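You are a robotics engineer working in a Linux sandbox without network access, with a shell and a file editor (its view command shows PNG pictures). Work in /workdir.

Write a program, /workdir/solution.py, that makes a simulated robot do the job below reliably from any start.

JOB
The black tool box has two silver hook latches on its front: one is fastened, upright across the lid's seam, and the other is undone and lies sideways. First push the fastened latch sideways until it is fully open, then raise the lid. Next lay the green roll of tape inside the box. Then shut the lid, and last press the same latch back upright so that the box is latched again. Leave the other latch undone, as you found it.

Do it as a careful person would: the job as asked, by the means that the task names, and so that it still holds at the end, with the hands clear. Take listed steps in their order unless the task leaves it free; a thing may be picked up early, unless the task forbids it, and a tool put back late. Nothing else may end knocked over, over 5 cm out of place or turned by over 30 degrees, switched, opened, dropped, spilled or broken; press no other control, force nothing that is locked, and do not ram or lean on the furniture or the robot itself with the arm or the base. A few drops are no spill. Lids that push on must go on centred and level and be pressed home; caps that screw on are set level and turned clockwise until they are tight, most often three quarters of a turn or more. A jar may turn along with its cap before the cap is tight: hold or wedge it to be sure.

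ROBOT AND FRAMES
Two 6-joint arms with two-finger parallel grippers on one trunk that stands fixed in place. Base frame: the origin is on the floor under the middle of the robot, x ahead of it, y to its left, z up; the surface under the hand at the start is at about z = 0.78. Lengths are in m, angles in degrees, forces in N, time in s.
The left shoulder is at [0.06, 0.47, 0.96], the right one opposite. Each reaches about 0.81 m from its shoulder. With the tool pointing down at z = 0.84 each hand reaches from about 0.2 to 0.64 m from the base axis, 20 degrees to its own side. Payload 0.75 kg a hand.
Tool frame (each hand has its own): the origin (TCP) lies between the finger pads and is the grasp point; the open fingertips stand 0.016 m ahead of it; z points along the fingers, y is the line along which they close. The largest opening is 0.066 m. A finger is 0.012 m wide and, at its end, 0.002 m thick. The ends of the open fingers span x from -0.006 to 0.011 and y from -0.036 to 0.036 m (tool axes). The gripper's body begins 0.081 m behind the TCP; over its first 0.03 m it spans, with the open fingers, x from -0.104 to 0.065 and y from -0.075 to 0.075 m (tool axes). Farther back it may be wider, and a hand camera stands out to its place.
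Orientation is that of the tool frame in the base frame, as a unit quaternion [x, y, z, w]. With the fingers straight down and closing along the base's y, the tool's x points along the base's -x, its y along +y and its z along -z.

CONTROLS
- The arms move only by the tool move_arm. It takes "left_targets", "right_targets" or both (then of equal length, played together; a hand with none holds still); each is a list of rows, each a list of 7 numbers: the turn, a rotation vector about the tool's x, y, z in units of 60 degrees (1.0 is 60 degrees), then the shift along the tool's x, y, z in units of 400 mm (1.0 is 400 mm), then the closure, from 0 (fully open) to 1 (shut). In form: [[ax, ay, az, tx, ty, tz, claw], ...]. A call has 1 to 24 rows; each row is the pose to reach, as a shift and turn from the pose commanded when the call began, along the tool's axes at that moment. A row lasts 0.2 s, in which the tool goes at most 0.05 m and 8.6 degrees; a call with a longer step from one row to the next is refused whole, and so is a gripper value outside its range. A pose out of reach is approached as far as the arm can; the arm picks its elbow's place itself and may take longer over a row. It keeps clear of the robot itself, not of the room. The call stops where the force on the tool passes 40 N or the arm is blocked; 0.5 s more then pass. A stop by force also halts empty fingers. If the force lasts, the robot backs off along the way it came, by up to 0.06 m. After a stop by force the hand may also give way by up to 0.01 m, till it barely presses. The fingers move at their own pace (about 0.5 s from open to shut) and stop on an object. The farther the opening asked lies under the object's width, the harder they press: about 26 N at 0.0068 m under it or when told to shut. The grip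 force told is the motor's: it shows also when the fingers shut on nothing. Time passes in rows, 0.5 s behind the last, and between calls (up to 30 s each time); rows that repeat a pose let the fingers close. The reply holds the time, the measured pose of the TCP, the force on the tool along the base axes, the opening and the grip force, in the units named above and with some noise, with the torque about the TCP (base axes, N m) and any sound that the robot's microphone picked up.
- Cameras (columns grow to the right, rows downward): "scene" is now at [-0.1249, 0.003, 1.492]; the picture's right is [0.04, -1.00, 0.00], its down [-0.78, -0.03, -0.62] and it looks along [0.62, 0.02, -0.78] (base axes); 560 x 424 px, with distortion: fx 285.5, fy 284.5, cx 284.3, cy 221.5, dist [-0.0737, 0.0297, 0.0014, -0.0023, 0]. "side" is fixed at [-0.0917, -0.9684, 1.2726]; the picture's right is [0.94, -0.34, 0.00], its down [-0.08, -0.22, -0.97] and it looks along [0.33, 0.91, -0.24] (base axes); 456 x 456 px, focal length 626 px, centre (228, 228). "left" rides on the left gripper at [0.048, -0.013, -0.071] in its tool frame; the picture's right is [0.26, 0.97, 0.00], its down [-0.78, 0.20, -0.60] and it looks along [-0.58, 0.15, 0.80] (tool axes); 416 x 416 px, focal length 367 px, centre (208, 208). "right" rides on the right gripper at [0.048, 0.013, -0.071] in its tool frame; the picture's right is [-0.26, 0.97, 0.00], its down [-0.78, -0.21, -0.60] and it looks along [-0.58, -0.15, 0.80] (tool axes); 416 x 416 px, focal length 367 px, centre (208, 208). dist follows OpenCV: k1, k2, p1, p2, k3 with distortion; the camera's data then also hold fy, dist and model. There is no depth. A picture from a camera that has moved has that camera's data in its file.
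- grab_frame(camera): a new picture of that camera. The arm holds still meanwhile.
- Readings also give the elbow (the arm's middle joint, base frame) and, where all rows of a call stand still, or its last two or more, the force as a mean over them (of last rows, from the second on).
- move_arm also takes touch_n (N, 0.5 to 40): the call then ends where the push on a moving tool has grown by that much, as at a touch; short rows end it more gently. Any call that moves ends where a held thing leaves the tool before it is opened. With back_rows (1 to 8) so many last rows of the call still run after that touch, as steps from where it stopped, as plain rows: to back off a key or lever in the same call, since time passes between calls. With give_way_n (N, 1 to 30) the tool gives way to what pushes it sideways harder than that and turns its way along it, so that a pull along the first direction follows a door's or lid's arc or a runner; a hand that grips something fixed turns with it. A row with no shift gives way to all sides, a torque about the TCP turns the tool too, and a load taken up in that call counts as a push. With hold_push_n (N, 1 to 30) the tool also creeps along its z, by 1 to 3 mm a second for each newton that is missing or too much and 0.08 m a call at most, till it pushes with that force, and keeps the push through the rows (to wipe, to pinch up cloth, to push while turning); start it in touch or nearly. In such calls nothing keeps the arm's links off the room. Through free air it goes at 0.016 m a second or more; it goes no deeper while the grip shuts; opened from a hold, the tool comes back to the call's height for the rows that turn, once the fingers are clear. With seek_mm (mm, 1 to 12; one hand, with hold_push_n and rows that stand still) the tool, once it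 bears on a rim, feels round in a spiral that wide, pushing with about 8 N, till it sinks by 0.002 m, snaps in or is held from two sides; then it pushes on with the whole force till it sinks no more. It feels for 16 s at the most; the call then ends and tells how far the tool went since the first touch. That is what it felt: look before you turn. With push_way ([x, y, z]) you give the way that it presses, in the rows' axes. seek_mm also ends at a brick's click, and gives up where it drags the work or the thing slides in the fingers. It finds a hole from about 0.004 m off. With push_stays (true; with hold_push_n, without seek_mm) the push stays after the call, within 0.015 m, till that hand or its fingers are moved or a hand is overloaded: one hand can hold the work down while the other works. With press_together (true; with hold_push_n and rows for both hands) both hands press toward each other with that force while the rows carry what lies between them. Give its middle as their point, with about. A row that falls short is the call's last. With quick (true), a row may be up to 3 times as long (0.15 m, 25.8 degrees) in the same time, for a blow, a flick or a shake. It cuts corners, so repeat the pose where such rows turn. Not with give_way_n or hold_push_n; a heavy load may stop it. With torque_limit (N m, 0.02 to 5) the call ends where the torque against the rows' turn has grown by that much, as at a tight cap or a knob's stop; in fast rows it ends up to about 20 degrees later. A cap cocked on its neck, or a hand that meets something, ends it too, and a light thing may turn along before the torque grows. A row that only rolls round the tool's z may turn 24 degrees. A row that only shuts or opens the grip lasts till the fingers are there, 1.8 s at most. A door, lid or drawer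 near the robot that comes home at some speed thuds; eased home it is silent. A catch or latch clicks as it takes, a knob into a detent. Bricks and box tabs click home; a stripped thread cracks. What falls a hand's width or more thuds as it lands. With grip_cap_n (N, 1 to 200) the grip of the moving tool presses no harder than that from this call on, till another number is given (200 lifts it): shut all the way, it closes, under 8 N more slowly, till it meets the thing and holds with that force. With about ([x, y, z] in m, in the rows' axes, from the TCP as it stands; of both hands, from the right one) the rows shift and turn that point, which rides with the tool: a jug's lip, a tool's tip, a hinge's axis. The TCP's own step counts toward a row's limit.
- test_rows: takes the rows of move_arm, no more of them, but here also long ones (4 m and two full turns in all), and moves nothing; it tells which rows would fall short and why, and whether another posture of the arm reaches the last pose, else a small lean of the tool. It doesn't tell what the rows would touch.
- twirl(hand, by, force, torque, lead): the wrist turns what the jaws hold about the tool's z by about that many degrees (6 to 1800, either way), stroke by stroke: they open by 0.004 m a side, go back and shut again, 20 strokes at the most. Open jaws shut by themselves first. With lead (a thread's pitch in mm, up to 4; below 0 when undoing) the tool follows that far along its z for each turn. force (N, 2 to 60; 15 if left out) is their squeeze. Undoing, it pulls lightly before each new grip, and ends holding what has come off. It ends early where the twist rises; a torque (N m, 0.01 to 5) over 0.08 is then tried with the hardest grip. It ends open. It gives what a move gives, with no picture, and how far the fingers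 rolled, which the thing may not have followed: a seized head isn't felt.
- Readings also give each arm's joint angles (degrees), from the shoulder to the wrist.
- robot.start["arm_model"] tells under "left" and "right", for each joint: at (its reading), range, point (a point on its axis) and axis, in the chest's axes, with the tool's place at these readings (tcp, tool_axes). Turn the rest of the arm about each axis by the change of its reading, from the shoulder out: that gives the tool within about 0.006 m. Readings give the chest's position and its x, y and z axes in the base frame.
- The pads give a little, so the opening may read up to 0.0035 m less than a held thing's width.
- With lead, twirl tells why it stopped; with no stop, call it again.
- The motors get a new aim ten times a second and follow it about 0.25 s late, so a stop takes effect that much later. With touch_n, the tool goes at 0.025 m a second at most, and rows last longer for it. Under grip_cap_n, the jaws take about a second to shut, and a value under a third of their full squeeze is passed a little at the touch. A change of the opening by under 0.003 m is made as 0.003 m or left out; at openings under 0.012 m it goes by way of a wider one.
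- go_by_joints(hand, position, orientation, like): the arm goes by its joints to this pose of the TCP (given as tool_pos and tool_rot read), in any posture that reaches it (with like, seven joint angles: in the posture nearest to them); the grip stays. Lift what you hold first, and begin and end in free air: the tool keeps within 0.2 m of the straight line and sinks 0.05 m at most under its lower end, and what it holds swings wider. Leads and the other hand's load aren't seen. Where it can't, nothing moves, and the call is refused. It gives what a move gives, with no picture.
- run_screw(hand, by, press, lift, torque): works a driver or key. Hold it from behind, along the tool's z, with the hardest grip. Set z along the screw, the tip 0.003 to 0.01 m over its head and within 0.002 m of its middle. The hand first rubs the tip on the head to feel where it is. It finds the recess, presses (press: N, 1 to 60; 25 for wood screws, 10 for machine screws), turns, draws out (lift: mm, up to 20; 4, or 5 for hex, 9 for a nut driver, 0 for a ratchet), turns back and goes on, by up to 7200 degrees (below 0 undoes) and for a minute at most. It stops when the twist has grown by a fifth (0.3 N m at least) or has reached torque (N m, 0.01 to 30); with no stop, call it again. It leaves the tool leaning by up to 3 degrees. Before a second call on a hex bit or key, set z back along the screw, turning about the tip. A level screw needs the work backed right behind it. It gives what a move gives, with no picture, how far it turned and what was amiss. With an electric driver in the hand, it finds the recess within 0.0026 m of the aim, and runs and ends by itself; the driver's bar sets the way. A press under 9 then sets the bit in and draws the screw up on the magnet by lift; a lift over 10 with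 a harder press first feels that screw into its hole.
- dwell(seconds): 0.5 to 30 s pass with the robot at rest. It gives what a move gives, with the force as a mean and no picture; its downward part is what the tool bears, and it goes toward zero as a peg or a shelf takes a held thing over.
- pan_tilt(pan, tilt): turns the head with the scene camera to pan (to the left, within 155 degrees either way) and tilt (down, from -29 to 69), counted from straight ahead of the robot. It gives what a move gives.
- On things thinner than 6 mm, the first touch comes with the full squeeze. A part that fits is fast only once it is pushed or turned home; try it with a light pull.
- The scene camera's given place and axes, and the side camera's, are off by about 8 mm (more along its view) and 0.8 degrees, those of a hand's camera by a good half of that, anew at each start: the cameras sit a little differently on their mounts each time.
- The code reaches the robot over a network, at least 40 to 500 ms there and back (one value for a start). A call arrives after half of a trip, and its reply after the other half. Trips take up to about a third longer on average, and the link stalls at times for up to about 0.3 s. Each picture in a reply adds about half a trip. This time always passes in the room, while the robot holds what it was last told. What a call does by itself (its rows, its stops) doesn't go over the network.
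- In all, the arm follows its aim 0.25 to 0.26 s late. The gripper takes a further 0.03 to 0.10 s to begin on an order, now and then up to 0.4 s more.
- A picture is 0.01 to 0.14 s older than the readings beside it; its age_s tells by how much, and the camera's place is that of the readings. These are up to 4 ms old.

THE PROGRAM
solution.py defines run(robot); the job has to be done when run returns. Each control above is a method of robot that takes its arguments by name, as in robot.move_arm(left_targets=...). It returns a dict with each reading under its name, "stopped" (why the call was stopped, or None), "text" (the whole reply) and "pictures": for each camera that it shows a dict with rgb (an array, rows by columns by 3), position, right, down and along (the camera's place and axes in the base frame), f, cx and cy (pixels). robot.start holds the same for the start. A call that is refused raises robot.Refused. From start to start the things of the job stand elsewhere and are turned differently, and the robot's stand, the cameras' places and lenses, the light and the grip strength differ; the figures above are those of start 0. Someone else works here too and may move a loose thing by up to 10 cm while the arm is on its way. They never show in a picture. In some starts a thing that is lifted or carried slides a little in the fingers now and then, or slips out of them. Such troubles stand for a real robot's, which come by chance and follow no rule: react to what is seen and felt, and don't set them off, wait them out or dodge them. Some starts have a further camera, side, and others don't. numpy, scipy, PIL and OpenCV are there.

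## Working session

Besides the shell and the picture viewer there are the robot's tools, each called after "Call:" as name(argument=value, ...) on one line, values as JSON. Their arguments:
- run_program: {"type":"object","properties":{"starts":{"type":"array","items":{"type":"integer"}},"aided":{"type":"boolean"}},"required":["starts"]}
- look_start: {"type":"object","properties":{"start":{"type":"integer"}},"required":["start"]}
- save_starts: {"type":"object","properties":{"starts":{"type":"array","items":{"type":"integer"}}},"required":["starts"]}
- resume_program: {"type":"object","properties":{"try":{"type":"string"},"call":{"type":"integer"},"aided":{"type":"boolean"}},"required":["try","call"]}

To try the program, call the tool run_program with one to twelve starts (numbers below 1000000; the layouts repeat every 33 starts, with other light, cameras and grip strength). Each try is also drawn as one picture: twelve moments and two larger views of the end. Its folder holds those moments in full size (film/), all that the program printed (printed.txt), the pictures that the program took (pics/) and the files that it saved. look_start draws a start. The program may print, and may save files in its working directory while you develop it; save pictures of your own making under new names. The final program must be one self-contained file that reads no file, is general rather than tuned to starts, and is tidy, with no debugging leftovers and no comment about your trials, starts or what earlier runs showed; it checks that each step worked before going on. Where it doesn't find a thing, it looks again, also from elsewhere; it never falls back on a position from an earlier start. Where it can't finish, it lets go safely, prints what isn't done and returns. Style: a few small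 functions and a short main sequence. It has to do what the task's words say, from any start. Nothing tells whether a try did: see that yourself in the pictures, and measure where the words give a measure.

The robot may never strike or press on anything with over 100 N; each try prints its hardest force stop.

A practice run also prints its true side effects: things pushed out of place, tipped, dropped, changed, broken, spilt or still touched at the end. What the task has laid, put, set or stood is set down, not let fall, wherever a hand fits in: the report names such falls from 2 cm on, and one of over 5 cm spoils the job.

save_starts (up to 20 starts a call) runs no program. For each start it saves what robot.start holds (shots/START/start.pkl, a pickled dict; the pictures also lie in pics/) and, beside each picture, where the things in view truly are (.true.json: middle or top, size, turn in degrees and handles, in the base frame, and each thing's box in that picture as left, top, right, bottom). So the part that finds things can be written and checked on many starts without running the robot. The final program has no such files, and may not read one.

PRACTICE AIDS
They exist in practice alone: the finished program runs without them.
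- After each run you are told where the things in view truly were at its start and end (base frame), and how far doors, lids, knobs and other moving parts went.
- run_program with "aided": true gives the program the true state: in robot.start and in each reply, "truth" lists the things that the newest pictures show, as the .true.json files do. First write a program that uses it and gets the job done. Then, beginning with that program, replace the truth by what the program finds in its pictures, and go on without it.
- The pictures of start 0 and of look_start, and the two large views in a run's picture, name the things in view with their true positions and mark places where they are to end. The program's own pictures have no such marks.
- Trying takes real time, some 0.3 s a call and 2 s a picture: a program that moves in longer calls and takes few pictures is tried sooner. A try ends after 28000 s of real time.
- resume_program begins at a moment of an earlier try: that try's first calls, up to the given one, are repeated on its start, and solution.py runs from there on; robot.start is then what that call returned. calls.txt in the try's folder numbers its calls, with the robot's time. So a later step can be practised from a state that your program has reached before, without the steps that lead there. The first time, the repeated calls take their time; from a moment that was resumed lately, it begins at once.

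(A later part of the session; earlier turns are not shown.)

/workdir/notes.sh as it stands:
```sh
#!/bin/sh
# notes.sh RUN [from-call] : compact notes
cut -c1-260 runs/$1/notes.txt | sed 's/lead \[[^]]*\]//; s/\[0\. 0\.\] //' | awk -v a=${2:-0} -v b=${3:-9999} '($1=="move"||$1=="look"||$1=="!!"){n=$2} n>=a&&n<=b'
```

Call:
run_program(starts=[3,13,18,25,29,12], aided=true)

```text
start 3: the program ran to its end; ended at 356 s after 214 calls; force stops 1, the hardest at 40 N; side effects: none; picture: runs/015_start3/film.png
truly, at the start (base frame, m): right tool box hook middle [0.206, 0.065, 0.905], turned to 0.0 degrees (shut 0.0, open 90.0); tool box lid middle [0.332, 0.165, 0.947], turned to -0.0 degrees (shut 0.0, open 105.0); insulating tape middle [0.283, -0.157, 0.789], turned 148.0 degrees; left tool box hook middle [0.238, 0.269, 0.874], turned to 90.0 degrees (shut 0.0, open 90.0); tool box middle [0.334, 0.165, 0.841], turned -99.0 degrees; tin of nuts middle [0.535, 0.35, 0.8], turned -90.0 degrees; steel parts dish middle [0.57, 0.23, 0.801], turned -90.0 degrees; soldering iron rest middle [0.569, -0.08, 0.8], turned -90.0 degrees; spare heating element middle [0.578, 0.059, 0.793], turned 60.0 degrees; new pointed soldering bit middle [0.586, 0.0, 0.783], turned -90.0 degrees
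truly, at the end (base frame, m): right tool box hook middle [0.212, 0.058, 0.905], turned to 0.0 degrees (shut 0.0, open 90.0); tool box lid middle [0.338, 0.159, 0.947], turned to -0.0 degrees (shut 0.0, open 105.0); insulating tape middle [0.32, 0.101, 0.793], turned 151.0 degrees; left tool box hook middle [0.243, 0.261, 0.874], turned to 90.0 degrees (shut 0.0, open 90.0); tool box middle [0.339, 0.158, 0.841], turned -99.0 degrees; tin of nuts middle [0.535, 0.35, 0.8], turned -90.0 degrees
truly, parts that move: right tool box hook turns from 0 (shut) to 90 (open) degrees: 0 at the start, 0 to 90 on the way, 0 at the end; tool box lid turns from 0 (shut) to 105 (open) degrees: -0 at the start, -0 to 105 on the way, -0 at the end; left tool box hook turns from 0 (shut) to 90 (open) degrees: 90 at the start, 90 to 90 on the way, 90 at the end; amplifier bass knob turns from -135 (shut) to 135 (open) degrees: -0 at the start, -0 to -0 on the way, -0 at the end; amplifier treble knob turns from -135 (shut) to 135 (open) degrees: -0 at the start, -0 to -0 on the way, -0 at the end; amplifier volume knob turns from -135 (shut) to 135 (open) degrees: -0 at the start, -0 to -0 on the way, -0 at the end; test bulb switch turns from -11 (shut) to 11 (open) degrees: -11 at the start, -11 to -11 on the way, -11 at the end
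   !! 58 move_arm ['heard: thud']
swing_lid, try 1: the lid has not followed
   !! 78 move_arm ['heard: thud']
swing_lid, try 2: the lid has not followed
   !! 179 move_arm ['stopped in row 3 (right hand): the force on the tool passed its limit at 40 N (the readings are from after the stop); the commanded pose is now the measured one']
swing_latch, try 1: the right arm was stopped (stopped in row 3 (right hand): the force on the tool passed its limit at 40 N (the readings are from after the stop); the commanded pose is now the measured one)
Done: the tape is in the box, and the box is shut and latched.
calls 214 time 356.2 low matches [(28, 0.66), (57, 0.65), (103, 0.68), (105, 0.67), (156, 0.71), (158, 0.66)]

start 13: the program ran to its end; ended at 462 s after 246 calls; force stops 0; side effects: none; picture: runs/015_start13/film.png
truly, at the start (base frame, m): right tool box hook middle [0.263, 0.117, 0.905], turned to 0.0 degrees (shut 0.0, open 90.0); tool box lid middle [0.385, 0.221, 0.947], turned to -0.0 degrees (shut 0.0, open 105.0); insulating tape middle [0.459, -0.141, 0.789], turned -94.0 degrees; left tool box hook middle [0.288, 0.321, 0.874], turned to 90.0 degrees (shut 0.0, open 90.0); tool box middle [0.387, 0.221, 0.841], turned -97.0 degrees; steel parts dish middle [0.62, 0.33, 0.801], turned -90.0 degrees; tin of nuts middle [0.585, 0.45, 0.8], turned -90.0 degrees; stick of solder middle [0.64, 0.22, 0.782], turned -84.0 degrees
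truly, at the end (base frame, m): right tool box hook middle [0.258, 0.1, 0.875], turned to 90.0 degrees (shut 0.0, open 90.0); tool box lid middle [0.558, 0.201, 0.998], turned to 105.0 degrees (shut 0.0, open 105.0); insulating tape middle [0.362, 0.164, 0.793], turned -87.0 degrees; tool box top [0.384, 0.222, 0.784], turned -97.0 degrees; left tool box hook middle [0.285, 0.322, 0.875], turned to 90.0 degrees (shut 0.0, open 90.0); tool box middle [0.384, 0.222, 0.841], turned -97.0 degrees
truly, parts that move: right tool box hook turns from 0 (shut) to 90 (open) degrees: 0 at the start, 0 to 90 on the way, 90 at the end; tool box lid turns from 0 (shut) to 105 (open) degrees: -0 at the start, -0 to 105 on the way, 105 at the end; left tool box hook turns from 0 (shut) to 90 (open) degrees: 90 at the start, 90 to 90 on the way, 90 at the end; amplifier treble knob turns from -135 (shut) to 135 (open) degrees: -0 at the start, -0 to -0 on the way, -0 at the end; amplifier bass knob turns from -135 (shut) to 135 (open) degrees: -0 at the start, -0 to -0 on the way, -0 at the end; amplifier volume knob turns from -135 (shut) to 135 (open) degrees: -0 at the start, -0 to -0 on the way, -0 at the end; test bulb switch turns from -11 (shut) to 11 (open) degrees: -11 at the start, -11 to -11 on the way, -11 at the end
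   !! 59 move_arm ['heard: thud']
swing_lid, try 1: the lid has not followed
   !! 81 move_arm ['heard: thud']
swing_lid, try 2: the lid has not followed
stow_tape, try 1: the tape has been moved
   !! 145 move_arm ['stopped in row 5 (right hand): the held thing left the tool; the commanded pose is now the measured one']
stow_tape, try 2: the right arm was stopped (stopped in row 5 (right hand): the held thing left the tool; the commanded pose is now the measured one)
swing_lid, try 1: the lid has not followed
swing_lid, try 2: the lid has not followed
swing_lid, try 3: the lid is not where it was
swing_lid, try 4: the lid has not followed
Stopped (giving up). Not done: shut the lid, fasten the latch
calls 246 time 461.2 low matches [(109, 0.66), (224, 0.6), (241, 0.67)]

start 18: the program ran to its end; ended at 312 s after 191 calls; force stops 0; side effects: none; picture: runs/015_start18/film.png
truly, at the start (base frame, m): right tool box hook middle [0.264, -0.055, 0.905], turned to 0.0 degrees (shut 0.0, open 90.0); tool box lid middle [0.373, 0.063, 0.947], turned to -0.0 degrees (shut 0.0, open 105.0); insulating tape middle [0.41, -0.29, 0.789], turned -83.0 degrees; left tool box hook middle [0.264, 0.151, 0.875], turned to 90.0 degrees (shut 0.0, open 90.0); tool box middle [0.375, 0.063, 0.841], turned -90.0 degrees
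truly, at the end (base frame, m): right tool box hook middle [0.262, -0.056, 0.905], turned to 0.0 degrees (shut 0.0, open 90.0); tool box lid middle [0.372, 0.062, 0.947], turned to -0.0 degrees (shut 0.0, open 105.0); insulating tape middle [0.365, 0.006, 0.793], turned -81.0 degrees; left tool box hook middle [0.264, 0.15, 0.875], turned to 90.0 degrees (shut 0.0, open 90.0); tool box middle [0.374, 0.062, 0.841], turned -90.0 degrees
truly, parts that move: right tool box hook turns from 0 (shut) to 90 (open) degrees: 0 at the start, 0 to 89.2 on the way, 0 at the end; tool box lid turns from 0 (shut) to 105 (open) degrees: -0 at the start, -0 to 105 on the way, -0 at the end; left tool box hook turns from 0 (shut) to 90 (open) degrees: 90 at the start, 90 to 90 on the way, 90 at the end; amplifier treble knob turns from -135 (shut) to 135 (open) degrees: -0 at the start, -0 to -0 on the way, -0 at the end; amplifier bass knob turns from -135 (shut) to 135 (open) degrees: -0 at the start, -0 to -0 on the way, -0 at the end; amplifier volume knob turns from -135 (shut) to 135 (open) degrees: -0 at the start, -0 to -0 on the way, -0 at the end; test bulb switch turns from -11 (shut) to 11 (open) degrees: -11 at the start, -11 to -11 on the way, -11 at the end
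   !! 47 move_arm ["left hand out of reach, approached as far as the arm can: row 2 (row 2: the arm would meet the robot's body; short by 0.005 m and 0.0 degrees)"]
   !! 87 move_arm ['stopped in row 5 (right hand): the held thing left the tool; the commanded pose is now the measured one']
stow_tape, try 1: the right arm was stopped (stopped in row 5 (right hand): the held thing left the tool; the commanded pose is now the measured one)
stow_tape, try 2: the tape has been moved
   !! 152 move_arm ['heard: thud']
Done: the tape is in the box, and the box is shut and latched.
calls 191 time 312.4 low matches [(61, 0.66), (99, np.float32(0.2)), (134, 0.69)]

start 25: the program ran to its end; ended at 295 s after 183 calls; force stops 0; side effects: none; picture: runs/015_start25/film.png
truly, at the start (base frame, m): right tool box hook middle [0.292, 0.001, 0.905], turned to 0.0 degrees (shut 0.0, open 90.0); tool box lid middle [0.368, 0.143, 0.947], turned to -0.0 degrees (shut 0.0, open 105.0); insulating tape middle [0.413, -0.298, 0.789], turned -37.0 degrees; left tool box hook middle [0.241, 0.2, 0.875], turned to 90.0 degrees (shut 0.0, open 90.0); tool box middle [0.37, 0.143, 0.841], turned -75.0 degrees
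truly, at the end (base frame, m): right tool box hook middle [0.293, -0.018, 0.875], turned to 90.0 degrees (shut 0.0, open 90.0); tool box lid middle [0.535, 0.186, 0.998], turned to 105.0 degrees (shut 0.0, open 105.0); insulating tape middle [0.364, 0.08, 0.793], turned -35.0 degrees; tool box top [0.366, 0.142, 0.784], turned -75.0 degrees; left tool box hook middle [0.237, 0.199, 0.875], turned to 90.0 degrees (shut 0.0, open 90.0); tool box middle [0.366, 0.142, 0.841], turned -75.0 degrees
truly, parts that move: right tool box hook turns from 0 (shut) to 90 (open) degrees: 0 at the start, 0 to 90 on the way, 90 at the end; tool box lid turns from 0 (shut) to 105 (open) degrees: -0 at the start, -0 to 105 on the way, 105 at the end; left tool box hook turns from 0 (shut) to 90 (open) degrees: 90 at the start, 90 to 90 on the way, 90 at the end; amplifier treble knob turns from -135 (shut) to 135 (open) degrees: -0 at the start, -0 to -0 on the way, -0 at the end; amplifier bass knob turns from -135 (shut) to 135 (open) degrees: -0 at the start, -0 to -0 on the way, -0 at the end; amplifier volume knob turns from -135 (shut) to 135 (open) degrees: -0 at the start, -0 to -0 on the way, -0 at the end
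swing_lid, try 1: the lid has not followed
swing_lid, try 2: the lid has not followed
swing_lid, try 3: the lid has not followed
swing_lid, try 4: the lid has not followed
Stopped (giving up). Not done: shut the lid, fasten the latch
calls 183 time 295.0 low matches [(25, 0.63), (31, 0.7), (55, 0.71), (57, 0.61), (59, 0.61), (134, 0.63), (153, 0.7), (155, 0.7), (176, 0.62), (178, 0.71)]

start 29: the program ran to its end; ended at 374 s after 237 calls; force stops 0; side effects: none; picture: runs/015_start29/film.png
truly, at the start (base frame, m): right tool box hook middle [0.228, -0.005, 0.905], turned to 0.0 degrees (shut 0.0, open 90.0); tool box lid middle [0.344, 0.106, 0.947], turned to -0.0 degrees (shut 0.0, open 105.0); insulating tape middle [0.499, -0.183, 0.789], turned 17.0 degrees; left tool box hook middle [0.241, 0.2, 0.875], turned to 90.0 degrees (shut 0.0, open 90.0); tool box middle [0.346, 0.106, 0.841], turned -94.0 degrees
truly, at the end (base frame, m): right tool box hook middle [0.258, -0.023, 0.905], turned to 0.0 degrees (shut 0.0, open 90.0); tool box lid middle [0.37, 0.093, 0.947], turned to -0.0 degrees (shut 0.0, open 105.0); insulating tape middle [0.357, 0.038, 0.793], turned 15.0 degrees; left tool box hook middle [0.262, 0.182, 0.875], turned to 90.0 degrees (shut 0.0, open 90.0); tool box middle [0.371, 0.093, 0.841], turned -91.0 degrees
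truly, parts that move: right tool box hook turns from 0 (shut) to 90 (open) degrees: 0 at the start, 0 to 90 on the way, 0 at the end; tool box lid turns from 0 (shut) to 105 (open) degrees: -0 at the start, -0 to 105 on the way, -0 at the end; left tool box hook turns from 0 (shut) to 90 (open) degrees: 90 at the start, 90 to 90 on the way, 90 at the end; amplifier bass knob turns from -135 (shut) to 135 (open) degrees: -0 at the start, -0 to -0 on the way, -0 at the end; amplifier volume knob turns from -135 (shut) to 135 (open) degrees: -0 at the start, -0 to -0 on the way, -0 at the end; test bulb switch turns from -11 (shut) to 11 (open) degrees: -11 at the start, -11 to -11 on the way, -11 at the end; amplifier treble knob turns from -135 (shut) to 135 (open) degrees: -0 at the start, -0 to -0 on the way, -0 at the end
   !! 66 move_arm ['heard: thud']
swing_lid, try 1: the lid has not followed
   !! 89 move_arm ['heard: thud']
swing_lid, try 2: the lid has not followed
   !! 114 move_arm ['heard: thud']
swing_lid, try 3: the lid has not followed
   !! 200 move_arm ['heard: thud']
Done: the tape is in the box, and the box is shut and latched.
calls 237 time 373.5 low matches [(61, 0.71), (109, 0.7), (113, 0.72), (140, 0.66), (187, 0.71), (189, 0.7)]

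start 12: the program ran to its end; ended at 304 s after 180 calls; force stops 0; side effects: none; picture: runs/015_start12/film.png
truly, at the start (base frame, m): right tool box hook middle [0.236, 0.02, 0.905], turned to 0.0 degrees (shut 0.0, open 90.0); tool box lid middle [0.346, 0.137, 0.947], turned to -0.0 degrees (shut 0.0, open 105.0); insulating tape middle [0.265, -0.307, 0.789], turned -135.0 degrees; left tool box hook middle [0.238, 0.226, 0.875], turned to 90.0 degrees (shut 0.0, open 90.0); tool box middle [0.348, 0.137, 0.841], turned -91.0 degrees; steel parts dish middle [0.57, 0.23, 0.801], turned -90.0 degrees; spare heating element middle [0.578, 0.059, 0.793], turned 60.0 degrees; soldering iron rest middle [0.569, -0.08, 0.8], turned -90.0 degrees; stick of solder middle [0.59, 0.12, 0.782], turned -84.0 degrees
truly, at the end (base frame, m): right tool box hook middle [0.232, 0.015, 0.905], turned to 0.0 degrees (shut 0.0, open 90.0); tool box lid middle [0.344, 0.131, 0.947], turned to -0.0 degrees (shut 0.0, open 105.0); insulating tape middle [0.332, 0.08, 0.793], turned -135.0 degrees; left tool box hook middle [0.237, 0.221, 0.875], turned to 90.0 degrees (shut 0.0, open 90.0); tool box middle [0.346, 0.131, 0.841], turned -91.0 degrees
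truly, parts that move: right tool box hook turns from 0 (shut) to 90 (open) degrees: 0 at the start, 0 to 90 on the way, 0 at the end; tool box lid turns from 0 (shut) to 105 (open) degrees: -0 at the start, -0 to 105 on the way, -0 at the end; left tool box hook turns from 0 (shut) to 90 (open) degrees: 90 at the start, 90 to 90 on the way, 90 at the end; amplifier treble knob turns from -135 (shut) to 135 (open) degrees: -0 at the start, -0 to -0 on the way, -0 at the end; amplifier bass knob turns from -135 (shut) to 135 (open) degrees: -0 at the start, -0 to -0 on the way, -0 at the end; amplifier volume knob turns from -135 (shut) to 135 (open) degrees: -0 at the start, -0 to -0 on the way, -0 at the end; test bulb switch turns from -11 (shut) to 11 (open) degrees: -11 at the start, -11 to -11 on the way, -11 at the end
swing_lid, try 1: the lid has not followed
   !! 141 move_arm ['heard: thud']
Done: the tape is in the box, and the box is shut and latched.
calls 180 time 304.1 low matches [(131, 0.66)]
```

```bash
cd /workdir && cat > lidnotes.sh <<'E'
#!/bin/sh
./notes.sh "$@" | grep -E 'swing_lid|heels|!!' | sed 's/T h [-0-9.]*//; s/ t \[.*//; s/array//g; s/swing_lid left//; s/heels (off wall, y, t)//'
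E
chmod +x lidnotes.sh; ./lidnotes.sh 015_start3 40 112
```

```text
move 43  err [-3.3 -3.7  2.4] F [-0.4 -1.   5.9] w 66.1   l -0.0 b [0.334, 0.165] -99.0
move 44  err [ 2.7 -1.   0.6] F [1.4 8.2 7.6] w 66.1   l -0.0 b [0.334, 0.165] -99.0
  look 45  match 0.83  shift [-3.2  2.1  2.9] [-0.5] [332.1 159.8  -9.8] 0.5s  l -0.0 b [0.334, 0.165] -99.0
      [([ 59.6,  15.8, -13.7]), ([54.3, 16.4, 52.2])]
move 46  err [-1.   0.3  0.1] F [-0.1  9.2  7.3] w 66.1   l -0.0 b [0.334, 0.165] -99.0
  look 47  match 0.86  shift [-0.2  1.  -0.2] [-0.5] [332.2 159.1  -9.7] 0.5s  l -0.0 b [0.334, 0.165] -99.0
      [([ 34.8,   8.4, -19.9]), ([28.8,  8.4, 45.9])]
move 49  err [-0.6  0.7  0.3] F [-5.  11.1  7.6] w 30.2   l -0.0 b [0.334, 0.165] -99.0
move 50  err [-1.7  0.8 -1.1] F [ -1.   -1.8 -13.3] w 30.2   l 10.5 b [0.335, 0.164] -99.0
  look 51  match 0.77  shift [-2.4  0.9  1.7] [10.5] [334.  158.1 -10. ] 0.6s  l 10.5 b [0.335, 0.164] -99.0
      [([9.5, 1.3, 3. ]), ([ 6.2,  1.5, 33. ])]
move 52  err [-1.4 -1.1 -0.9] F [ -5.1  -0.4 -12.5] w 30.2   l 23.7 b [0.335, 0.164] -99.0
  look 53  match 0.90  shift [-0.5 -0.6  1.5] [23.7] [334.2 157.7  -9.9] 0.5s  l 23.8 b [0.335, 0.164] -99.0
      [([ 6.7, -2. ,  3.2]), ([ 4.6, -1.9, 33.3])]
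move 54  err [1.2 0.5 1.8] F [-7.9 10.2 -5.6] w 30.2   l 38.0 b [0.335, 0.164] -99.0
  look 55  match 0.76  shift [ 0.1 -1.7  0.2] [37.4] [333.8 157.9  -9.7] 1.7s  l 38.0 b [0.335, 0.164] -99.0
      [([ 5.3, -1.2,  3.6]), ([ 4.1, -1.2, 33.8])]
move 56  err [ 1.   0.6 -0.3] F [-8.1  9.1 -7.9] w 30.2   l 51.1 b [0.335, 0.164] -99.0
  look 57  match 0.65  shift [ 0.3 -1.7  5.4] [105.4] [333.5 158.   -9.7] 1.1s  l 51.1 b [0.335, 0.164] -99.0
      [([ -79.9,   -1.4, -175.1]), ([ -55.3,   -1. , -157.6])]
   !! 58 move_arm ['heard: thud']
move 65  err [-1.6 -1.3  0.7] F [-0.8 -0.6  5.5] w 66.1   l -0.0 b [0.335, 0.164] -99.0
move 66  err [ 2.1 -0.8  1. ] F [1.3 9.5 7.9] w 66.1   l -0.0 b [0.335, 0.164] -99.0
  look 67  match 0.80  shift [ 1.3  4.6 -1.2] [-0.4] [333.5 157.6  -9.4] 0.6s  l -0.0 b [0.335, 0.164] -99.0
      [([ 55.8,  19.1, -18.7]), ([50.4, 17.9, 47.2])]
move 68  err [-1.1 -0.1 -0.5] F [0.8 9.4 6.2] w 66.1   l -0.0 b [0.335, 0.164] -99.0
  look 69  match 0.82  shift [ 0.3  0.5 -0.8] [-0.5] [333.4 157.4  -9.3] 1.1s  l -0.0 b [0.335, 0.164] -99.0
      [([ 34.6,   7.6, -22.2]), ([28.2,  7.7, 43.6])]
move 71  err [-0.6 -0.5 -0.3] F [-4.4 10.5  6.7] w 30.2   l -0.0 b [0.336, 0.164] -99.0
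move 72  err [-0.6  1.  -0.6] F [ -4.3  -0.9 -14.6] w 30.2   l 10.2 b [0.336, 0.164] -99.0
  look 73  match 0.75  shift [-1.5  0.9  0.4] [10.3] [334.2 156.8  -9.4] 1.9s  l 10.3 b [0.336, 0.164] -99.0
      [([7.2, 1.8, 2.7]), ([ 4. ,  1.7, 32.7])]
move 74  err [-2.3  0.5 -0.6] F [ -2.6  -2.1 -11.6] w 30.2   l 23.2 b [0.337, 0.163] -98.0
  look 75  match 0.86  shift [-0.3  1.1  1.8] [23.6] [334.8 156.   -9.5] 0.5s  l 23.2 b [0.337, 0.163] -98.0
      [([8. , 1.1, 3.1]), ([ 5.6,  1.4, 33.2])]
move 76  err [ 1.5 -0.3  4.4] F [-2.1 -0.4 -8.8] w 30.2   l 37.7 b [0.338, 0.163] -98.0
  look 77  match 0.74  shift [0.8 0.1 2. ] [104.7] [334.8 155.9  -9.5] 1.2s  l 37.7 b [0.338, 0.163] -98.0
      [([-119.5,   -0.3, -197.2]), ([ -92. ,    0.1, -184.9])]
   !! 78 move_arm ['heard: thud']
move 86  err [-3.2 -0.8  2. ] F [-0.8 -1.5  6.4] w 66.1   l -0.0 b [0.337, 0.163] -98.0
move 87  err [ 3.  -1.9 -1. ] F [1.7 8.  6.9] w 66.1   l -0.0 b [0.337, 0.163] -98.0
move 88  err [-0.5 -0.   0.1] F [ -2.8  -9.6 -12.9] w 66.1   l -0.0 b [0.337, 0.163] -98.0
  look 89  match 0.85  shift [-0.4  1.8 -1.4] [-0.4] [336.5 155.   -8.8] 0.5s  l -0.0 b [0.337, 0.163] -98.0
      [([ 60.6,  16.2, -20.2]), ([54.3, 15.8, 45.6])]
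move 90  err [-0.3 -0.2 -0.7] F [0.3 9.4 6.7] w 66.1   l -0.0 b [0.337, 0.163] -98.0
  look 91  match 0.84  shift [ 0.2  0.8 -0.8] [-0.4] [336.5 154.8  -8.7] 0.5s  l -0.0 b [0.337, 0.163] -98.0
      [([ 33.8,   7.8, -22.7]), ([27.6,  8. , 43.2])]
move 93  err [-0.6  0.4  0.6] F [-4.1 10.4  6.5] w 30.0   l -0.0 b [0.338, 0.162] -98.0
move 94  err [-1.6  2.2 -1.5] F [ -2.6   0.4 -14.7] w 30.5   l 9.9 b [0.339, 0.162] -98.0
  look 95  match 0.86  shift [-2.2  0.7  0.9] [10.2] [337.4 154.   -8.7] 0.7s  l 9.9 b [0.339, 0.162] -98.0
      [([9.2, 2.5, 2.4]), ([ 5.7,  2.6, 32.7])]
move 96  err [-1.5 -0.8  1.8] F [ -4.6  -1.1 -10.6] w 30.2   l 23.6 b [0.34, 0.161] -98.0
  look 97  match 0.90  shift [ 0.3  0.2 -0.2] [23.8] [337.8 154.1  -9. ] 0.6s  l 23.6 b [0.34, 0.161] -98.0
      [([ 6.6, -1. ,  3.3]), ([ 4.5, -0.9, 33.4])]
move 98  err [-0.2  0.4  2.6] F [-3.2 -0.4 -8.6] w 30.2   l 37.1 b [0.341, 0.161] -98.0
  look 99  match 0.77  shift [-0.1 -1.3 -2.5] [36.7] [337.5 154.6  -9. ] 0.4s  l 37.1 b [0.341, 0.161] -98.0
      [([ 5.4, -1. ,  3.3]), ([ 3.7, -0.9, 33.4])]
move 100  err [ 0.1 -1.  -0.8] F [-8.8  6.8 -7.5] w 30.0   l 50.5 b [0.341, 0.161] -98.0
  look 101  match 0.75  shift [-0.6 -4.1  1.9] [50.] [336.7 155.   -8.5] 1.0s  l 50.5 b [0.341, 0.161] -98.0
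      [([ 6.3, -5.2,  3.1]), ([ 5.3, -5.7, 33.1])]
move 102  err [ 0.3 -2.5  1.8] F [-12.4   5.4  -4.8] w 30.0   l 64.3 b [0.341, 0.161] -98.0
  look 103  match 0.68  shift [ 3.2 -1.7 -5.7] [63.] [336.4 155.4  -8.6] 1.0s  l 64.3 b [0.341, 0.161] -98.0
      [([-0.2, -4.4,  5. ]), ([-0.5, -4.1, 35. ])]
move 104  err [ 4.6  4.4 -5.1] F [-11.    8.   -8.1] w 30.2   l 82.6 b [0.341, 0.161] -98.0
  look 105  match 0.67  shift [ 1.8 -2.3 -0.1] [81.3] [336.2 155.9  -8.6] 1.0s  l 82.7 b [0.341, 0.161] -98.0
      [([ -1.6,   2.8, -10.8]), ([ 5.8,  3.1, 18.5])]
move 106  err [ 1.1 -0.9  1.4] F [-14.2   8.1  -9.3] w 30.0   l 105.0 b [0.34, 0.161] -98.0
  look 107  match 0.84  shift [0.7 0.  1.5] [103.1] [335.9 156.1  -8.6] 1.0s  l 105.0 b [0.34, 0.161] -98.0
      [([  2.9,  -0.7, -46.8]), ([ 22. ,  -0.8, -23.7])]
move 108  err [-1.2 -0.5  0.1] F [-13.2   6.4  -7.4] w 30.0   l 105.0 b [0.34, 0.161] -98.0
  look 109  match 0.74  shift [-0.4 -1.4  1.3] [104.] [335.7 156.5  -8.5] 1.0s  l 105.0 b [0.34, 0.161] -98.0
      [([ 6.1, -2.1, -4.2]), ([26.9, -2.2, 17.4])]
```

```bash
cd /workdir && ./lidnotes.sh 015_start25 100 160; echo; ./lidnotes.sh 015_start29 50 142
```

```text
  look 100  match 0.82  shift [ 0.2  1.3 -4.2] [104.4] [368.4 139.2  13.5] [370.7  79.9] 0.4s  l 105.0 b [0.37, 0.143] -75.0
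      [([  0.4,  32. , -35.3]), ([46. , 31.9, 12.4])]
move 101  err [-3.   0.6  1. ] F [-14.3   8.1  -8.9] w 66.0   l 105.0 b [0.37, 0.143] -75.0
move 102  err [ 1.  -0.2  0.7] F [-15.1   8.2  -9.5] w 66.0   l 105.0 b [0.37, 0.143] -75.0
  look 103  match 0.78  shift [ 0.3 -0.7 -0.2] [104.4] [368.3 139.3  13.5] [370.6  79.9] 0.5s  l 105.0 b [0.37, 0.143] -75.0
      [([-11.4,  14.4, -18.2]), ([34.8, 14.5, 29. ])]
move 105  err [ 0.7 -1.4 -0.8] F [-16.5   8.9  -9.6] w 29.9   l 105.0 b [0.37, 0.143] -75.0
move 106  err [ 0.3  0.6 -3.3] F [18.7 -8.3  6.8] w 29.9   l 105.0 b [0.37, 0.143] -75.0
move 107  err [-0.6  0.8  1.3] F [ 1.9 -2.6 -6.2] w 29.9   l 105.0 b [0.37, 0.143] -75.0
move 108  err [0.8 0.5 2.2] F [-2.7  1.6  1.8] w 29.9   l 105.0 b [0.37, 0.143] -75.0
move 109  err [ 1.3  2.6 -3.9] F [11.  -3.8  1.1] w 30.3   l 95.4 b [0.37, 0.143] -75.0
  look 110  match 0.73  shift [-0.1  0.3 -1.3] [94.7] [368.5 139.2  13.4] [370.7  79.9] 1.1s  l 95.3 b [0.37, 0.143] -75.0
      [([-14.7,   2.8,  -6.9]), ([ 0.7,  2.9, 19.1])]
move 111  err [-1.2 -0.4  2.8] F [15.9 -9.9  5.9] w 30.3   l 82.7 b [0.37, 0.143] -75.0
  look 112  match 0.81  shift [-1.7 -1.3  4.3] [109.5] [369.1 139.3  13.4] [370.9  79.8] 1.0s  l 82.7 b [0.37, 0.143] -75.0
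      [([ -26.6,   -1.6, -114.4]), ([ -5.8,  -1.7, -92.4])]
move 120  err [ 1.9 -2.3 -3.6] F [-14.9   7.6  -8.8] w 66.0   l 105.0 b [0.369, 0.143] -75.0
move 121  err [ 1.2 -0.6 -3.6] F [16.6 -9.4  9.5] w 66.0   l 105.0 b [0.369, 0.143] -75.0
move 122  err [-0.3  0.5  1.8] F [11.5 -5.2  1.9] w 66.0   l 105.0 b [0.369, 0.143] -75.0
  look 123  match 0.78  shift [ 0.6  1.7 -3.4] [104.4] [367.4 138.3  13.5] [371.   79.7] 0.4s  l 105.0 b [0.369, 0.143] -75.0
      [([  2.6,  33.2, -34.6]), ([47.9, 33.1, 13.5])]
move 124  err [-1.4 -0.3  3.1] F [-5.4  4.7 -0.3] w 66.0   l 105.0 b [0.369, 0.143] -75.0
move 125  err [-1.5  0.6 -3.7] F [-14.2   5.1  -6.9] w 66.0   l 105.0 b [0.369, 0.143] -75.0
move 126  err [ 0.6 -1.1  0.1] F [-14.8   9.   -8.7] w 66.0   l 105.0 b [0.369, 0.143] -75.0
  look 127  match 0.80  shift [-0.1 -0.6 -0. ] [104.3] [367.4 138.5  13.5] [370.9  79.8] 0.4s  l 105.0 b [0.369, 0.143] -75.0
      [([-11.9,  13.9, -19.2]), ([33.6, 14. , 28.5])]
move 129  err [ 1.3 -1.  -2.5] F [-15.2   9.7  -6.7] w 29.9   l 105.0 b [0.369, 0.143] -75.0
move 130  err [ 1.4  1.  -0.6] F [ 9.8 -7.8 -1.1] w 29.9   l 105.0 b [0.369, 0.143] -75.0
move 131  err [-1.1  0.7 -2.5] F [18.8 -8.6  6.1] w 29.9   l 105.0 b [0.369, 0.143] -75.0
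move 132  err [-0.7  0.8 -0.7] F [-13.1   8.5  -7. ] w 29.9   l 105.0 b [0.369, 0.143] -75.0
move 133  err [1.5 0.2 0.9] F [17.  -7.8  5.1] w 30.3   l 95.8 b [0.369, 0.143] -75.0
  look 134  match 0.63  shift [-1.7 -1.4  2. ] [94.4] [367.7 138.7  13.4] [371.   79.7] 1.1s  l 95.8 b [0.369, 0.143] -75.0
      [([-6.8, -1.7, -8. ]), ([ 9. , -1.5, 17.8])]
move 135  err [-0.8 -0.6  1.4] F [ 13.9 -11.1   5.5] w 30.3   l 82.7 b [0.369, 0.143] -75.0
  look 136  match 0.78  shift [0.3 0.1 0.3] [110.2] [368.  138.8  13.3] [371.1  79.7] 1.1s  l 82.7 b [0.369, 0.143] -75.0
      [([ -32.2,   -0.4, -112.6]), ([-11.3,  -0.2, -90.7])]
move 144  err [ 2.1 -5.4 -7.1] F [-15.    7.3  -8.3] w 66.0   l 105.0 b [0.368, 0.142] -75.0
move 145  err [ 0.5  0.3 -2.3] F [17.4 -9.2  9.6] w 66.0   l 105.0 b [0.368, 0.142] -75.0
  look 146  match 0.79  shift [ 0.7  1.6 -2.7] [104.4] [366.9 137.9  13.5] [371.2  79.6] 1.1s  l 105.0 b [0.368, 0.142] -75.0
      [([ -0.3,  32.8, -32.6]), ([44.9, 32.5, 15.5])]
move 147  err [-3.2  0.3  1.5] F [-14.4  10.   -7.9] w 66.0   l 105.0 b [0.368, 0.142] -75.0
move 148  err [ 0.7 -0.9  1. ] F [-12.8   5.7  -6.2] w 66.0   l 105.0 b [0.368, 0.142] -75.0
  look 149  match 0.78  shift [-0.1 -0.3  0.3] [104.3] [366.8 138.1  13.5] [371.1  79.7] 0.4s  l 105.0 b [0.368, 0.142] -75.0
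      [([-10.7,  14.2, -18.9]), ([35.1, 14.3, 28.7])]
move 151  err [ 0.3 -0.7 -1.1] F [-15.3   9.5  -9.2] w 29.9   l 105.0 b [0.368, 0.142] -75.0
move 152  err [ 3.4  2.4 -3.5] F [18.7 -9.8  6.8] w 30.3   l 96.1 b [0.368, 0.142] -75.0
  look 153  match 0.70  shift [ 0.  -1.6  0.9] [95.] [366.9 138.1  13.5] [371.2  79.6] 1.2s  l 96.1 b [0.368, 0.142] -75.0
      [([-12. ,  -0. ,  -5.7]), ([ 3.8, -0.1, 20.2])]
move 154  err [-2.  -0.7  2.8] F [16.9 -8.9  7.1] w 30.3   l 82.3 b [0.368, 0.142] -75.0
  look 155  match 0.70  shift [1.3 0.8 0.9] [108.7] [367.  138.2  13.4] [371.2  79.6] 1.2s  l 82.1 b [0.368, 0.142] -75.0
      [([ -27.5,    0.4, -108.5]), ([ -7. ,   0.5, -86.2])]

move 50  err [-0.3  0.5 -1.2] F [-0.7 -9.3 -9.3] w 65.9   l -0.0 b [0.346, 0.104] -94.0
  look 51  match 0.88  shift [-2.6  1.9  1.7] [-0.4] [354.3  95.5  -4.1] 0.5s  l -0.0 b [0.346, 0.104] -94.0
      [([ 62.3,  16.6, -19.5]), ([56.8, 17. , 46.2])]
move 52  err [-1.3 -0.6  0.3] F [-0.8 10.7  6.3] w 65.9   l -0.0 b [0.346, 0.104] -94.0
  look 53  match 0.93  shift [-0.8  0.6 -0.5] [-0.4] [354.5  94.9  -4.1] 0.6s  l -0.0 b [0.346, 0.104] -94.0
      [([ 35.4,   7.1, -22.7]), ([30. ,  7.2, 43. ])]
move 55  err [-1.7  0.8 -0.3] F [-3.8 11.9  6.2] w 30.1   l -0.0 b [0.346, 0.104] -94.0
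move 56  err [-0.2 -1.9 -0.9] F [ -5.7  -1.7 -11.6] w 29.9   l -0.0 b [0.348, 0.103] -94.0
move 57  err [-0.1  0.3  0.6] F [ -0.2  -3.9 -11.5] w 29.8   l -0.0 b [0.348, 0.103] -94.0
move 58  err [-1.9  0.7 -3.4] F [ -4.7   1.1 -12.5] w 30.4   l 9.0 b [0.348, 0.103] -94.0
  look 59  match 0.79  shift [-3.   3.6  1.2] [9.5] [356.7  93.1  -4.3] 0.6s  l 9.0 b [0.348, 0.103] -94.0
      [([9.5, 4.3, 2.4]), ([ 6. ,  4.1, 32.6])]
move 60  err [-0.8  0.9  1.3] F [ -4.4  -0.3 -11.6] w 30.2   l 22.9 b [0.35, 0.102] -93.0
  look 61  match 0.71  shift [-1.7  0.   0.2] [23.5] [357.1  92.7  -4.3] 1.3s  l 22.9 b [0.35, 0.102] -93.0
      [([8. , 0.6, 2.9]), ([ 5.7,  0.7, 33. ])]
move 62  err [-0.3  0.4  2.7] F [-2.8 -1.7 -9.2] w 30.2   l 36.6 b [0.351, 0.101] -93.0
  look 63  match 0.72  shift [-1.4 -0.7 -1.2] [36.6] [357.   93.2  -4.2] 1.2s  l 36.6 b [0.351, 0.101] -93.0
      [([ 7.4, -0.4,  3.1]), ([ 5.8, -0.4, 33.3])]
move 64  err [ 0.3 -0.4  1.9] F [-9.4  9.9 -4. ] w 29.9   l 50.5 b [0.351, 0.101] -93.0
  look 65  match 0.82  shift [5.7 3.  5.2] [104.6] [357.7  92.3  -4.7] 1.8s  l 50.5 b [0.351, 0.101] -93.0
      [([ -75. ,    2.3, -169.4]), ([ -50.8,    2.9, -152. ])]
   !! 66 move_arm ['heard: thud']
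move 73  err [-5.4 -4.7 -4.7] F [-0.3 -1.9  4.8] w 65.9   l -0.0 b [0.351, 0.101] -93.0
move 74  err [ 3.4 -1.1  2.1] F [ 1.1 10.7  6.5] w 65.9   l -0.0 b [0.351, 0.101] -93.0
move 75  err [-0.2  0.4  0.3] F [ 1.4 -3.6  5.6] w 65.9   l -0.0 b [0.351, 0.101] -93.0
  look 76  match 0.92  shift [ 1.2  2.5 -0.9] [-0.2] [361.5  91.   -3.5] 0.6s  l -0.0 b [0.351, 0.101] -93.0
      [([ 58.5,  17.2, -22.2]), ([53.1, 17.3, 43.5])]
move 77  err [-0.8  0.8  0.1] F [-0.1 11.1  7. ] w 65.9   l -0.0 b [0.351, 0.101] -93.0
  look 78  match 0.90  shift [-0.2 -0.6 -1. ] [-0.2] [361.7  90.8  -3.5] 0.5s  l -0.0 b [0.351, 0.101] -93.0
      [([ 34.4,   7.2, -24.3]), ([29.1,  7.3, 41.4])]
move 80  err [-1.9 -0.5 -0.1] F [-4.5 12.6  7.5] w 30.1   l -0.0 b [0.351, 0.101] -93.0
move 81  err [-1.2 -2.  -0.2] F [-6.   0.3 -9.3] w 30.1   l -0.0 b [0.352, 0.101] -93.0
move 82  err [-0.1 -0.   0.8] F [-2.6 -8.5 -9.9] w 29.8   l -0.0 b [0.353, 0.101] -93.0
move 83  err [-1.2  0.7 -3.2] F [ -5.1   0.6 -12.7] w 29.6   l 10.0 b [0.354, 0.101] -93.0
  look 84  match 0.74  shift [-3.1  2.7 -2. ] [9.8] [362.6  90.4  -3.6] 1.6s  l 10.0 b [0.354, 0.101] -93.0
      [([ 8.6,  3.4, -1.6]), ([ 5.1,  3. , 27.8])]
move 85  err [-0.8 -0.   0.5] F [ -3.7  -0.1 -11.4] w 30.2   l 23.2 b [0.356, 0.1] -93.0
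  look 86  match 0.77  shift [-2.3 -2.7 -0.2] [23.] [362.9  91.1  -3.8] 0.5s  l 23.2 b [0.356, 0.1] -93.0
      [([ 8.1, -3. ,  3.1]), ([ 5.4, -2.8, 33.2])]
move 87  err [-1.1 -1.   2.2] F [-2.8 -1.7 -9.7] w 30.2   l 36.9 b [0.356, 0.1] -93.0
  look 88  match 0.72  shift [5.  3.  2.8] [103.2] [363.   90.5  -4.2] 1.2s  l 36.9 b [0.356, 0.1] -93.0
      [([-116.2,    1.8, -193.3]), ([ -89. ,    2.2, -180.1])]
   !! 89 move_arm ['heard: thud']
move 96  err [-6.6 -3.9 -1.3] F [-1.  -1.3  5.5] w 65.9   l -0.0 b [0.356, 0.1] -93.0
move 97  err [ 2.8 -0.9  2.5] F [ 0.9 10.2  7. ] w 65.9   l -0.0 b [0.356, 0.1] -93.0
move 98  err [ 0.4  1.3 -1.2] F [ 0.  -5.2  4.5] w 65.9   l -0.0 b [0.356, 0.1] -93.0
  look 99  match 0.90  shift [ 0.2 -0.3 -0.4] [-0.2] [366.8  89.8  -3.7] 0.5s  l -0.0 b [0.356, 0.1] -93.0
      [([ 58.8,  15.4, -23. ]), ([53.6, 15.3, 42.7])]
move 100  err [-1.4 -0.8 -0.1] F [-1.   9.   5.5] w 65.9   l -0.0 b [0.356, 0.1] -93.0
  look 101  match 0.90  shift [ 0.3 -0.4 -0. ] [-0.1] [366.7  89.8  -3.7] 0.5s  l -0.0 b [0.356, 0.1] -93.0
      [([ 34.3,   5.9, -23.6]), ([29.2,  5.8, 42.1])]
move 103  err [-0.1 -1.2 -0.3] F [-3.2 12.3  7.6] w 30.1   l -0.0 b [0.358, 0.099] -92.0
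move 104  err [-1.8  1.1 -2.8] F [ -4.5  -3.4 -11.6] w 30.4   l 9.0 b [0.359, 0.099] -92.0
  look 105  match 0.82  shift [-3.6  2.8  0.7] [9.5] [368.2  88.6  -3.9] 0.5s  l 9.0 b [0.359, 0.099] -92.0
      [([10.1,  4. ,  2.2]), ([ 6.5,  3.8, 32.4])]
move 106  err [-1.1  0.2 -0.2] F [ -3.3  -3.  -11.6] w 30.2   l 22.5 b [0.363, 0.097] -92.0
  look 107  match 0.76  shift [-2.4  1.1  0.8] [23.2] [368.7  87.7  -3.7] 1.6s  l 22.5 b [0.363, 0.097] -92.0
      [([8.5, 1. , 2.6]), ([ 6. ,  0.9, 32.7])]
move 108  err [-0.1  0.9  2.6] F [-4.4 -0.4 -7.8] w 30.2   l 36.3 b [0.364, 0.096] -92.0
  look 109  match 0.70  shift [-1.8 -0.3 -1.6] [36.4] [368.7  87.8  -3.5] 1.1s  l 36.3 b [0.364, 0.096] -92.0
      [([7.2, 0.5, 3.2]), ([ 5.6,  0.5, 33.4])]
move 110  err [0.7 0.2 2.3] F [-8.6 11.6 -4.9] w 29.9   l 50.3 b [0.364, 0.096] -92.0
  look 111  match 0.75  shift [ 2.8 -1.1  0.3] [50.8] [368.1  87.8  -3.3] 1.1s  l 50.3 b [0.364, 0.096] -92.0
      [([ 4.8, -1. ,  3.7]), ([ 4.5, -0.8, 33.6])]
move 112  err [ 0.1  0.7 -0.1] F [-11.7  11.2  -7. ] w 30.1   l 62.5 b [0.364, 0.096] -92.0
  look 113  match 0.72  shift [4.1 2.6 4.8] [105.1] [368.1  87.7  -3.6] 1.1s  l 62.5 b [0.364, 0.096] -92.0
      [([ -42.8,    3. , -138.8]), ([ -22.3,    3.4, -116.7])]
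   !! 114 move_arm ['heard: thud']
move 122  err [-5.4 -3.8 -3.7] F [-1.1 -2.1  5.1] w 65.9   l -0.0 b [0.364, 0.096] -92.0
move 123  err [ 3.2 -0.6  0.1] F [0.7 9.6 7.2] w 65.9   l -0.0 b [0.364, 0.096] -92.0
move 124  err [-0.8 -0.2 -2.2] F [ -1.5 -10.7 -11.1] w 65.9   l -0.0 b [0.364, 0.096] -92.0
  look 125  match 0.87  shift [0.6 1.  0.4] [-0.1] [374.4  84.7  -2.9] 0.5s  l -0.0 b [0.364, 0.096] -92.0
      [([ 59.7,  15. , -21.4]), ([54. , 14.8, 44.2])]
move 126  err [-0.5 -0.6  2.7] F [ 0.  10.8  6.3] w 65.9   l -0.0 b [0.364, 0.096] -92.0
  look 127  match 0.90  shift [-0.5  0.6 -1.1] [-0.2] [374.5  84.4  -2.9] 0.5s  l -0.0 b [0.364, 0.096] -92.0
      [([ 34.4,   7.1, -20.1]), ([28.7,  7.3, 45.6])]
move 129  err [-2.4 -0.2  0.8] F [-6.7 13.6  7.4] w 30.1   l -0.0 b [0.365, 0.095] -92.0
move 130  err [-0.7 -1.1  0.6] F [-5.5 12.1  8.3] w 30.2   l -0.0 b [0.366, 0.095] -91.0
move 131  err [-1.7 -0.8 -4.4] F [ -6.1   2.1 -11.2] w 29.6   l 9.7 b [0.368, 0.095] -91.0
  look 132  match 0.79  shift [-4.1  2.9 -1. ] [9.7] [375.6  83.5  -2.9] 0.6s  l 9.7 b [0.368, 0.095] -91.0
      [([9.9, 2.2, 0. ]), ([ 6.1,  1.7, 29.4])]
move 133  err [-0.7  1.   1. ] F [ -2.9  -4.5 -11.2] w 30.2   l 23.7 b [0.372, 0.094] -91.0
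  look 134  match 0.83  shift [-2.7 -2.3  0.3] [23.7] [376.1  83.9  -3.1] 0.5s  l 23.7 b [0.372, 0.094] -91.0
      [([ 8.7, -1.5,  2.8]), ([ 6.3, -1.4, 32.9])]
move 135  err [-0.9 -0.3  3.8] F [-4.  -2.2 -6.3] w 29.8   l 37.5 b [0.372, 0.094] -91.0
  look 136  match 0.79  shift [2.3 0.1 0.1] [37.7] [375.6  83.9  -3.1] 0.5s  l 37.5 b [0.372, 0.094] -91.0
      [([ 6.3, -0.4,  3.9]), ([ 5.4, -0.2, 33.7])]
move 137  err [2.4 2.  2.7] F [-11.   11.1  -2.9] w 29.9   l 50.4 b [0.372, 0.094] -91.0
  look 138  match 0.81  shift [ 2.1 -2.7 -0.8] [50.8] [374.9  84.2  -2.9] 0.4s  l 50.4 b [0.372, 0.094] -91.0
      [([ 3.8, -0.9,  4.7]), ([ 3.4, -0.7, 34.6])]
move 139  err [ 1.1  1.4 -0.8] F [-12.4  11.4  -4.5] w 30.1   l 62.4 b [0.372, 0.094] -91.0
  look 140  match 0.66  shift [ 0.5 -2.3 -0.4] [62.8] [374.6  85.   -2.9] 1.1s  l 62.4 b [0.372, 0.094] -91.0
      [([ 3.3, -0.9,  5. ]), ([ 2.9, -0.9, 35. ])]
move 141  err [ 0.7  0.7 -2.4] F [-13.9  12.2  -5.5] w 29.9   l 75.4 b [0.372, 0.094] -91.0
  look 142  match 0.75  shift [-2.8 -4.  -3.9] [74.8] [374.5  85.   -2.7] 1.0s  l 75.4 b [0.372, 0.094] -91.0
      [([-0.2, -3.2,  4.6]), ([ 3.1, -3.5, 34.3])]
```

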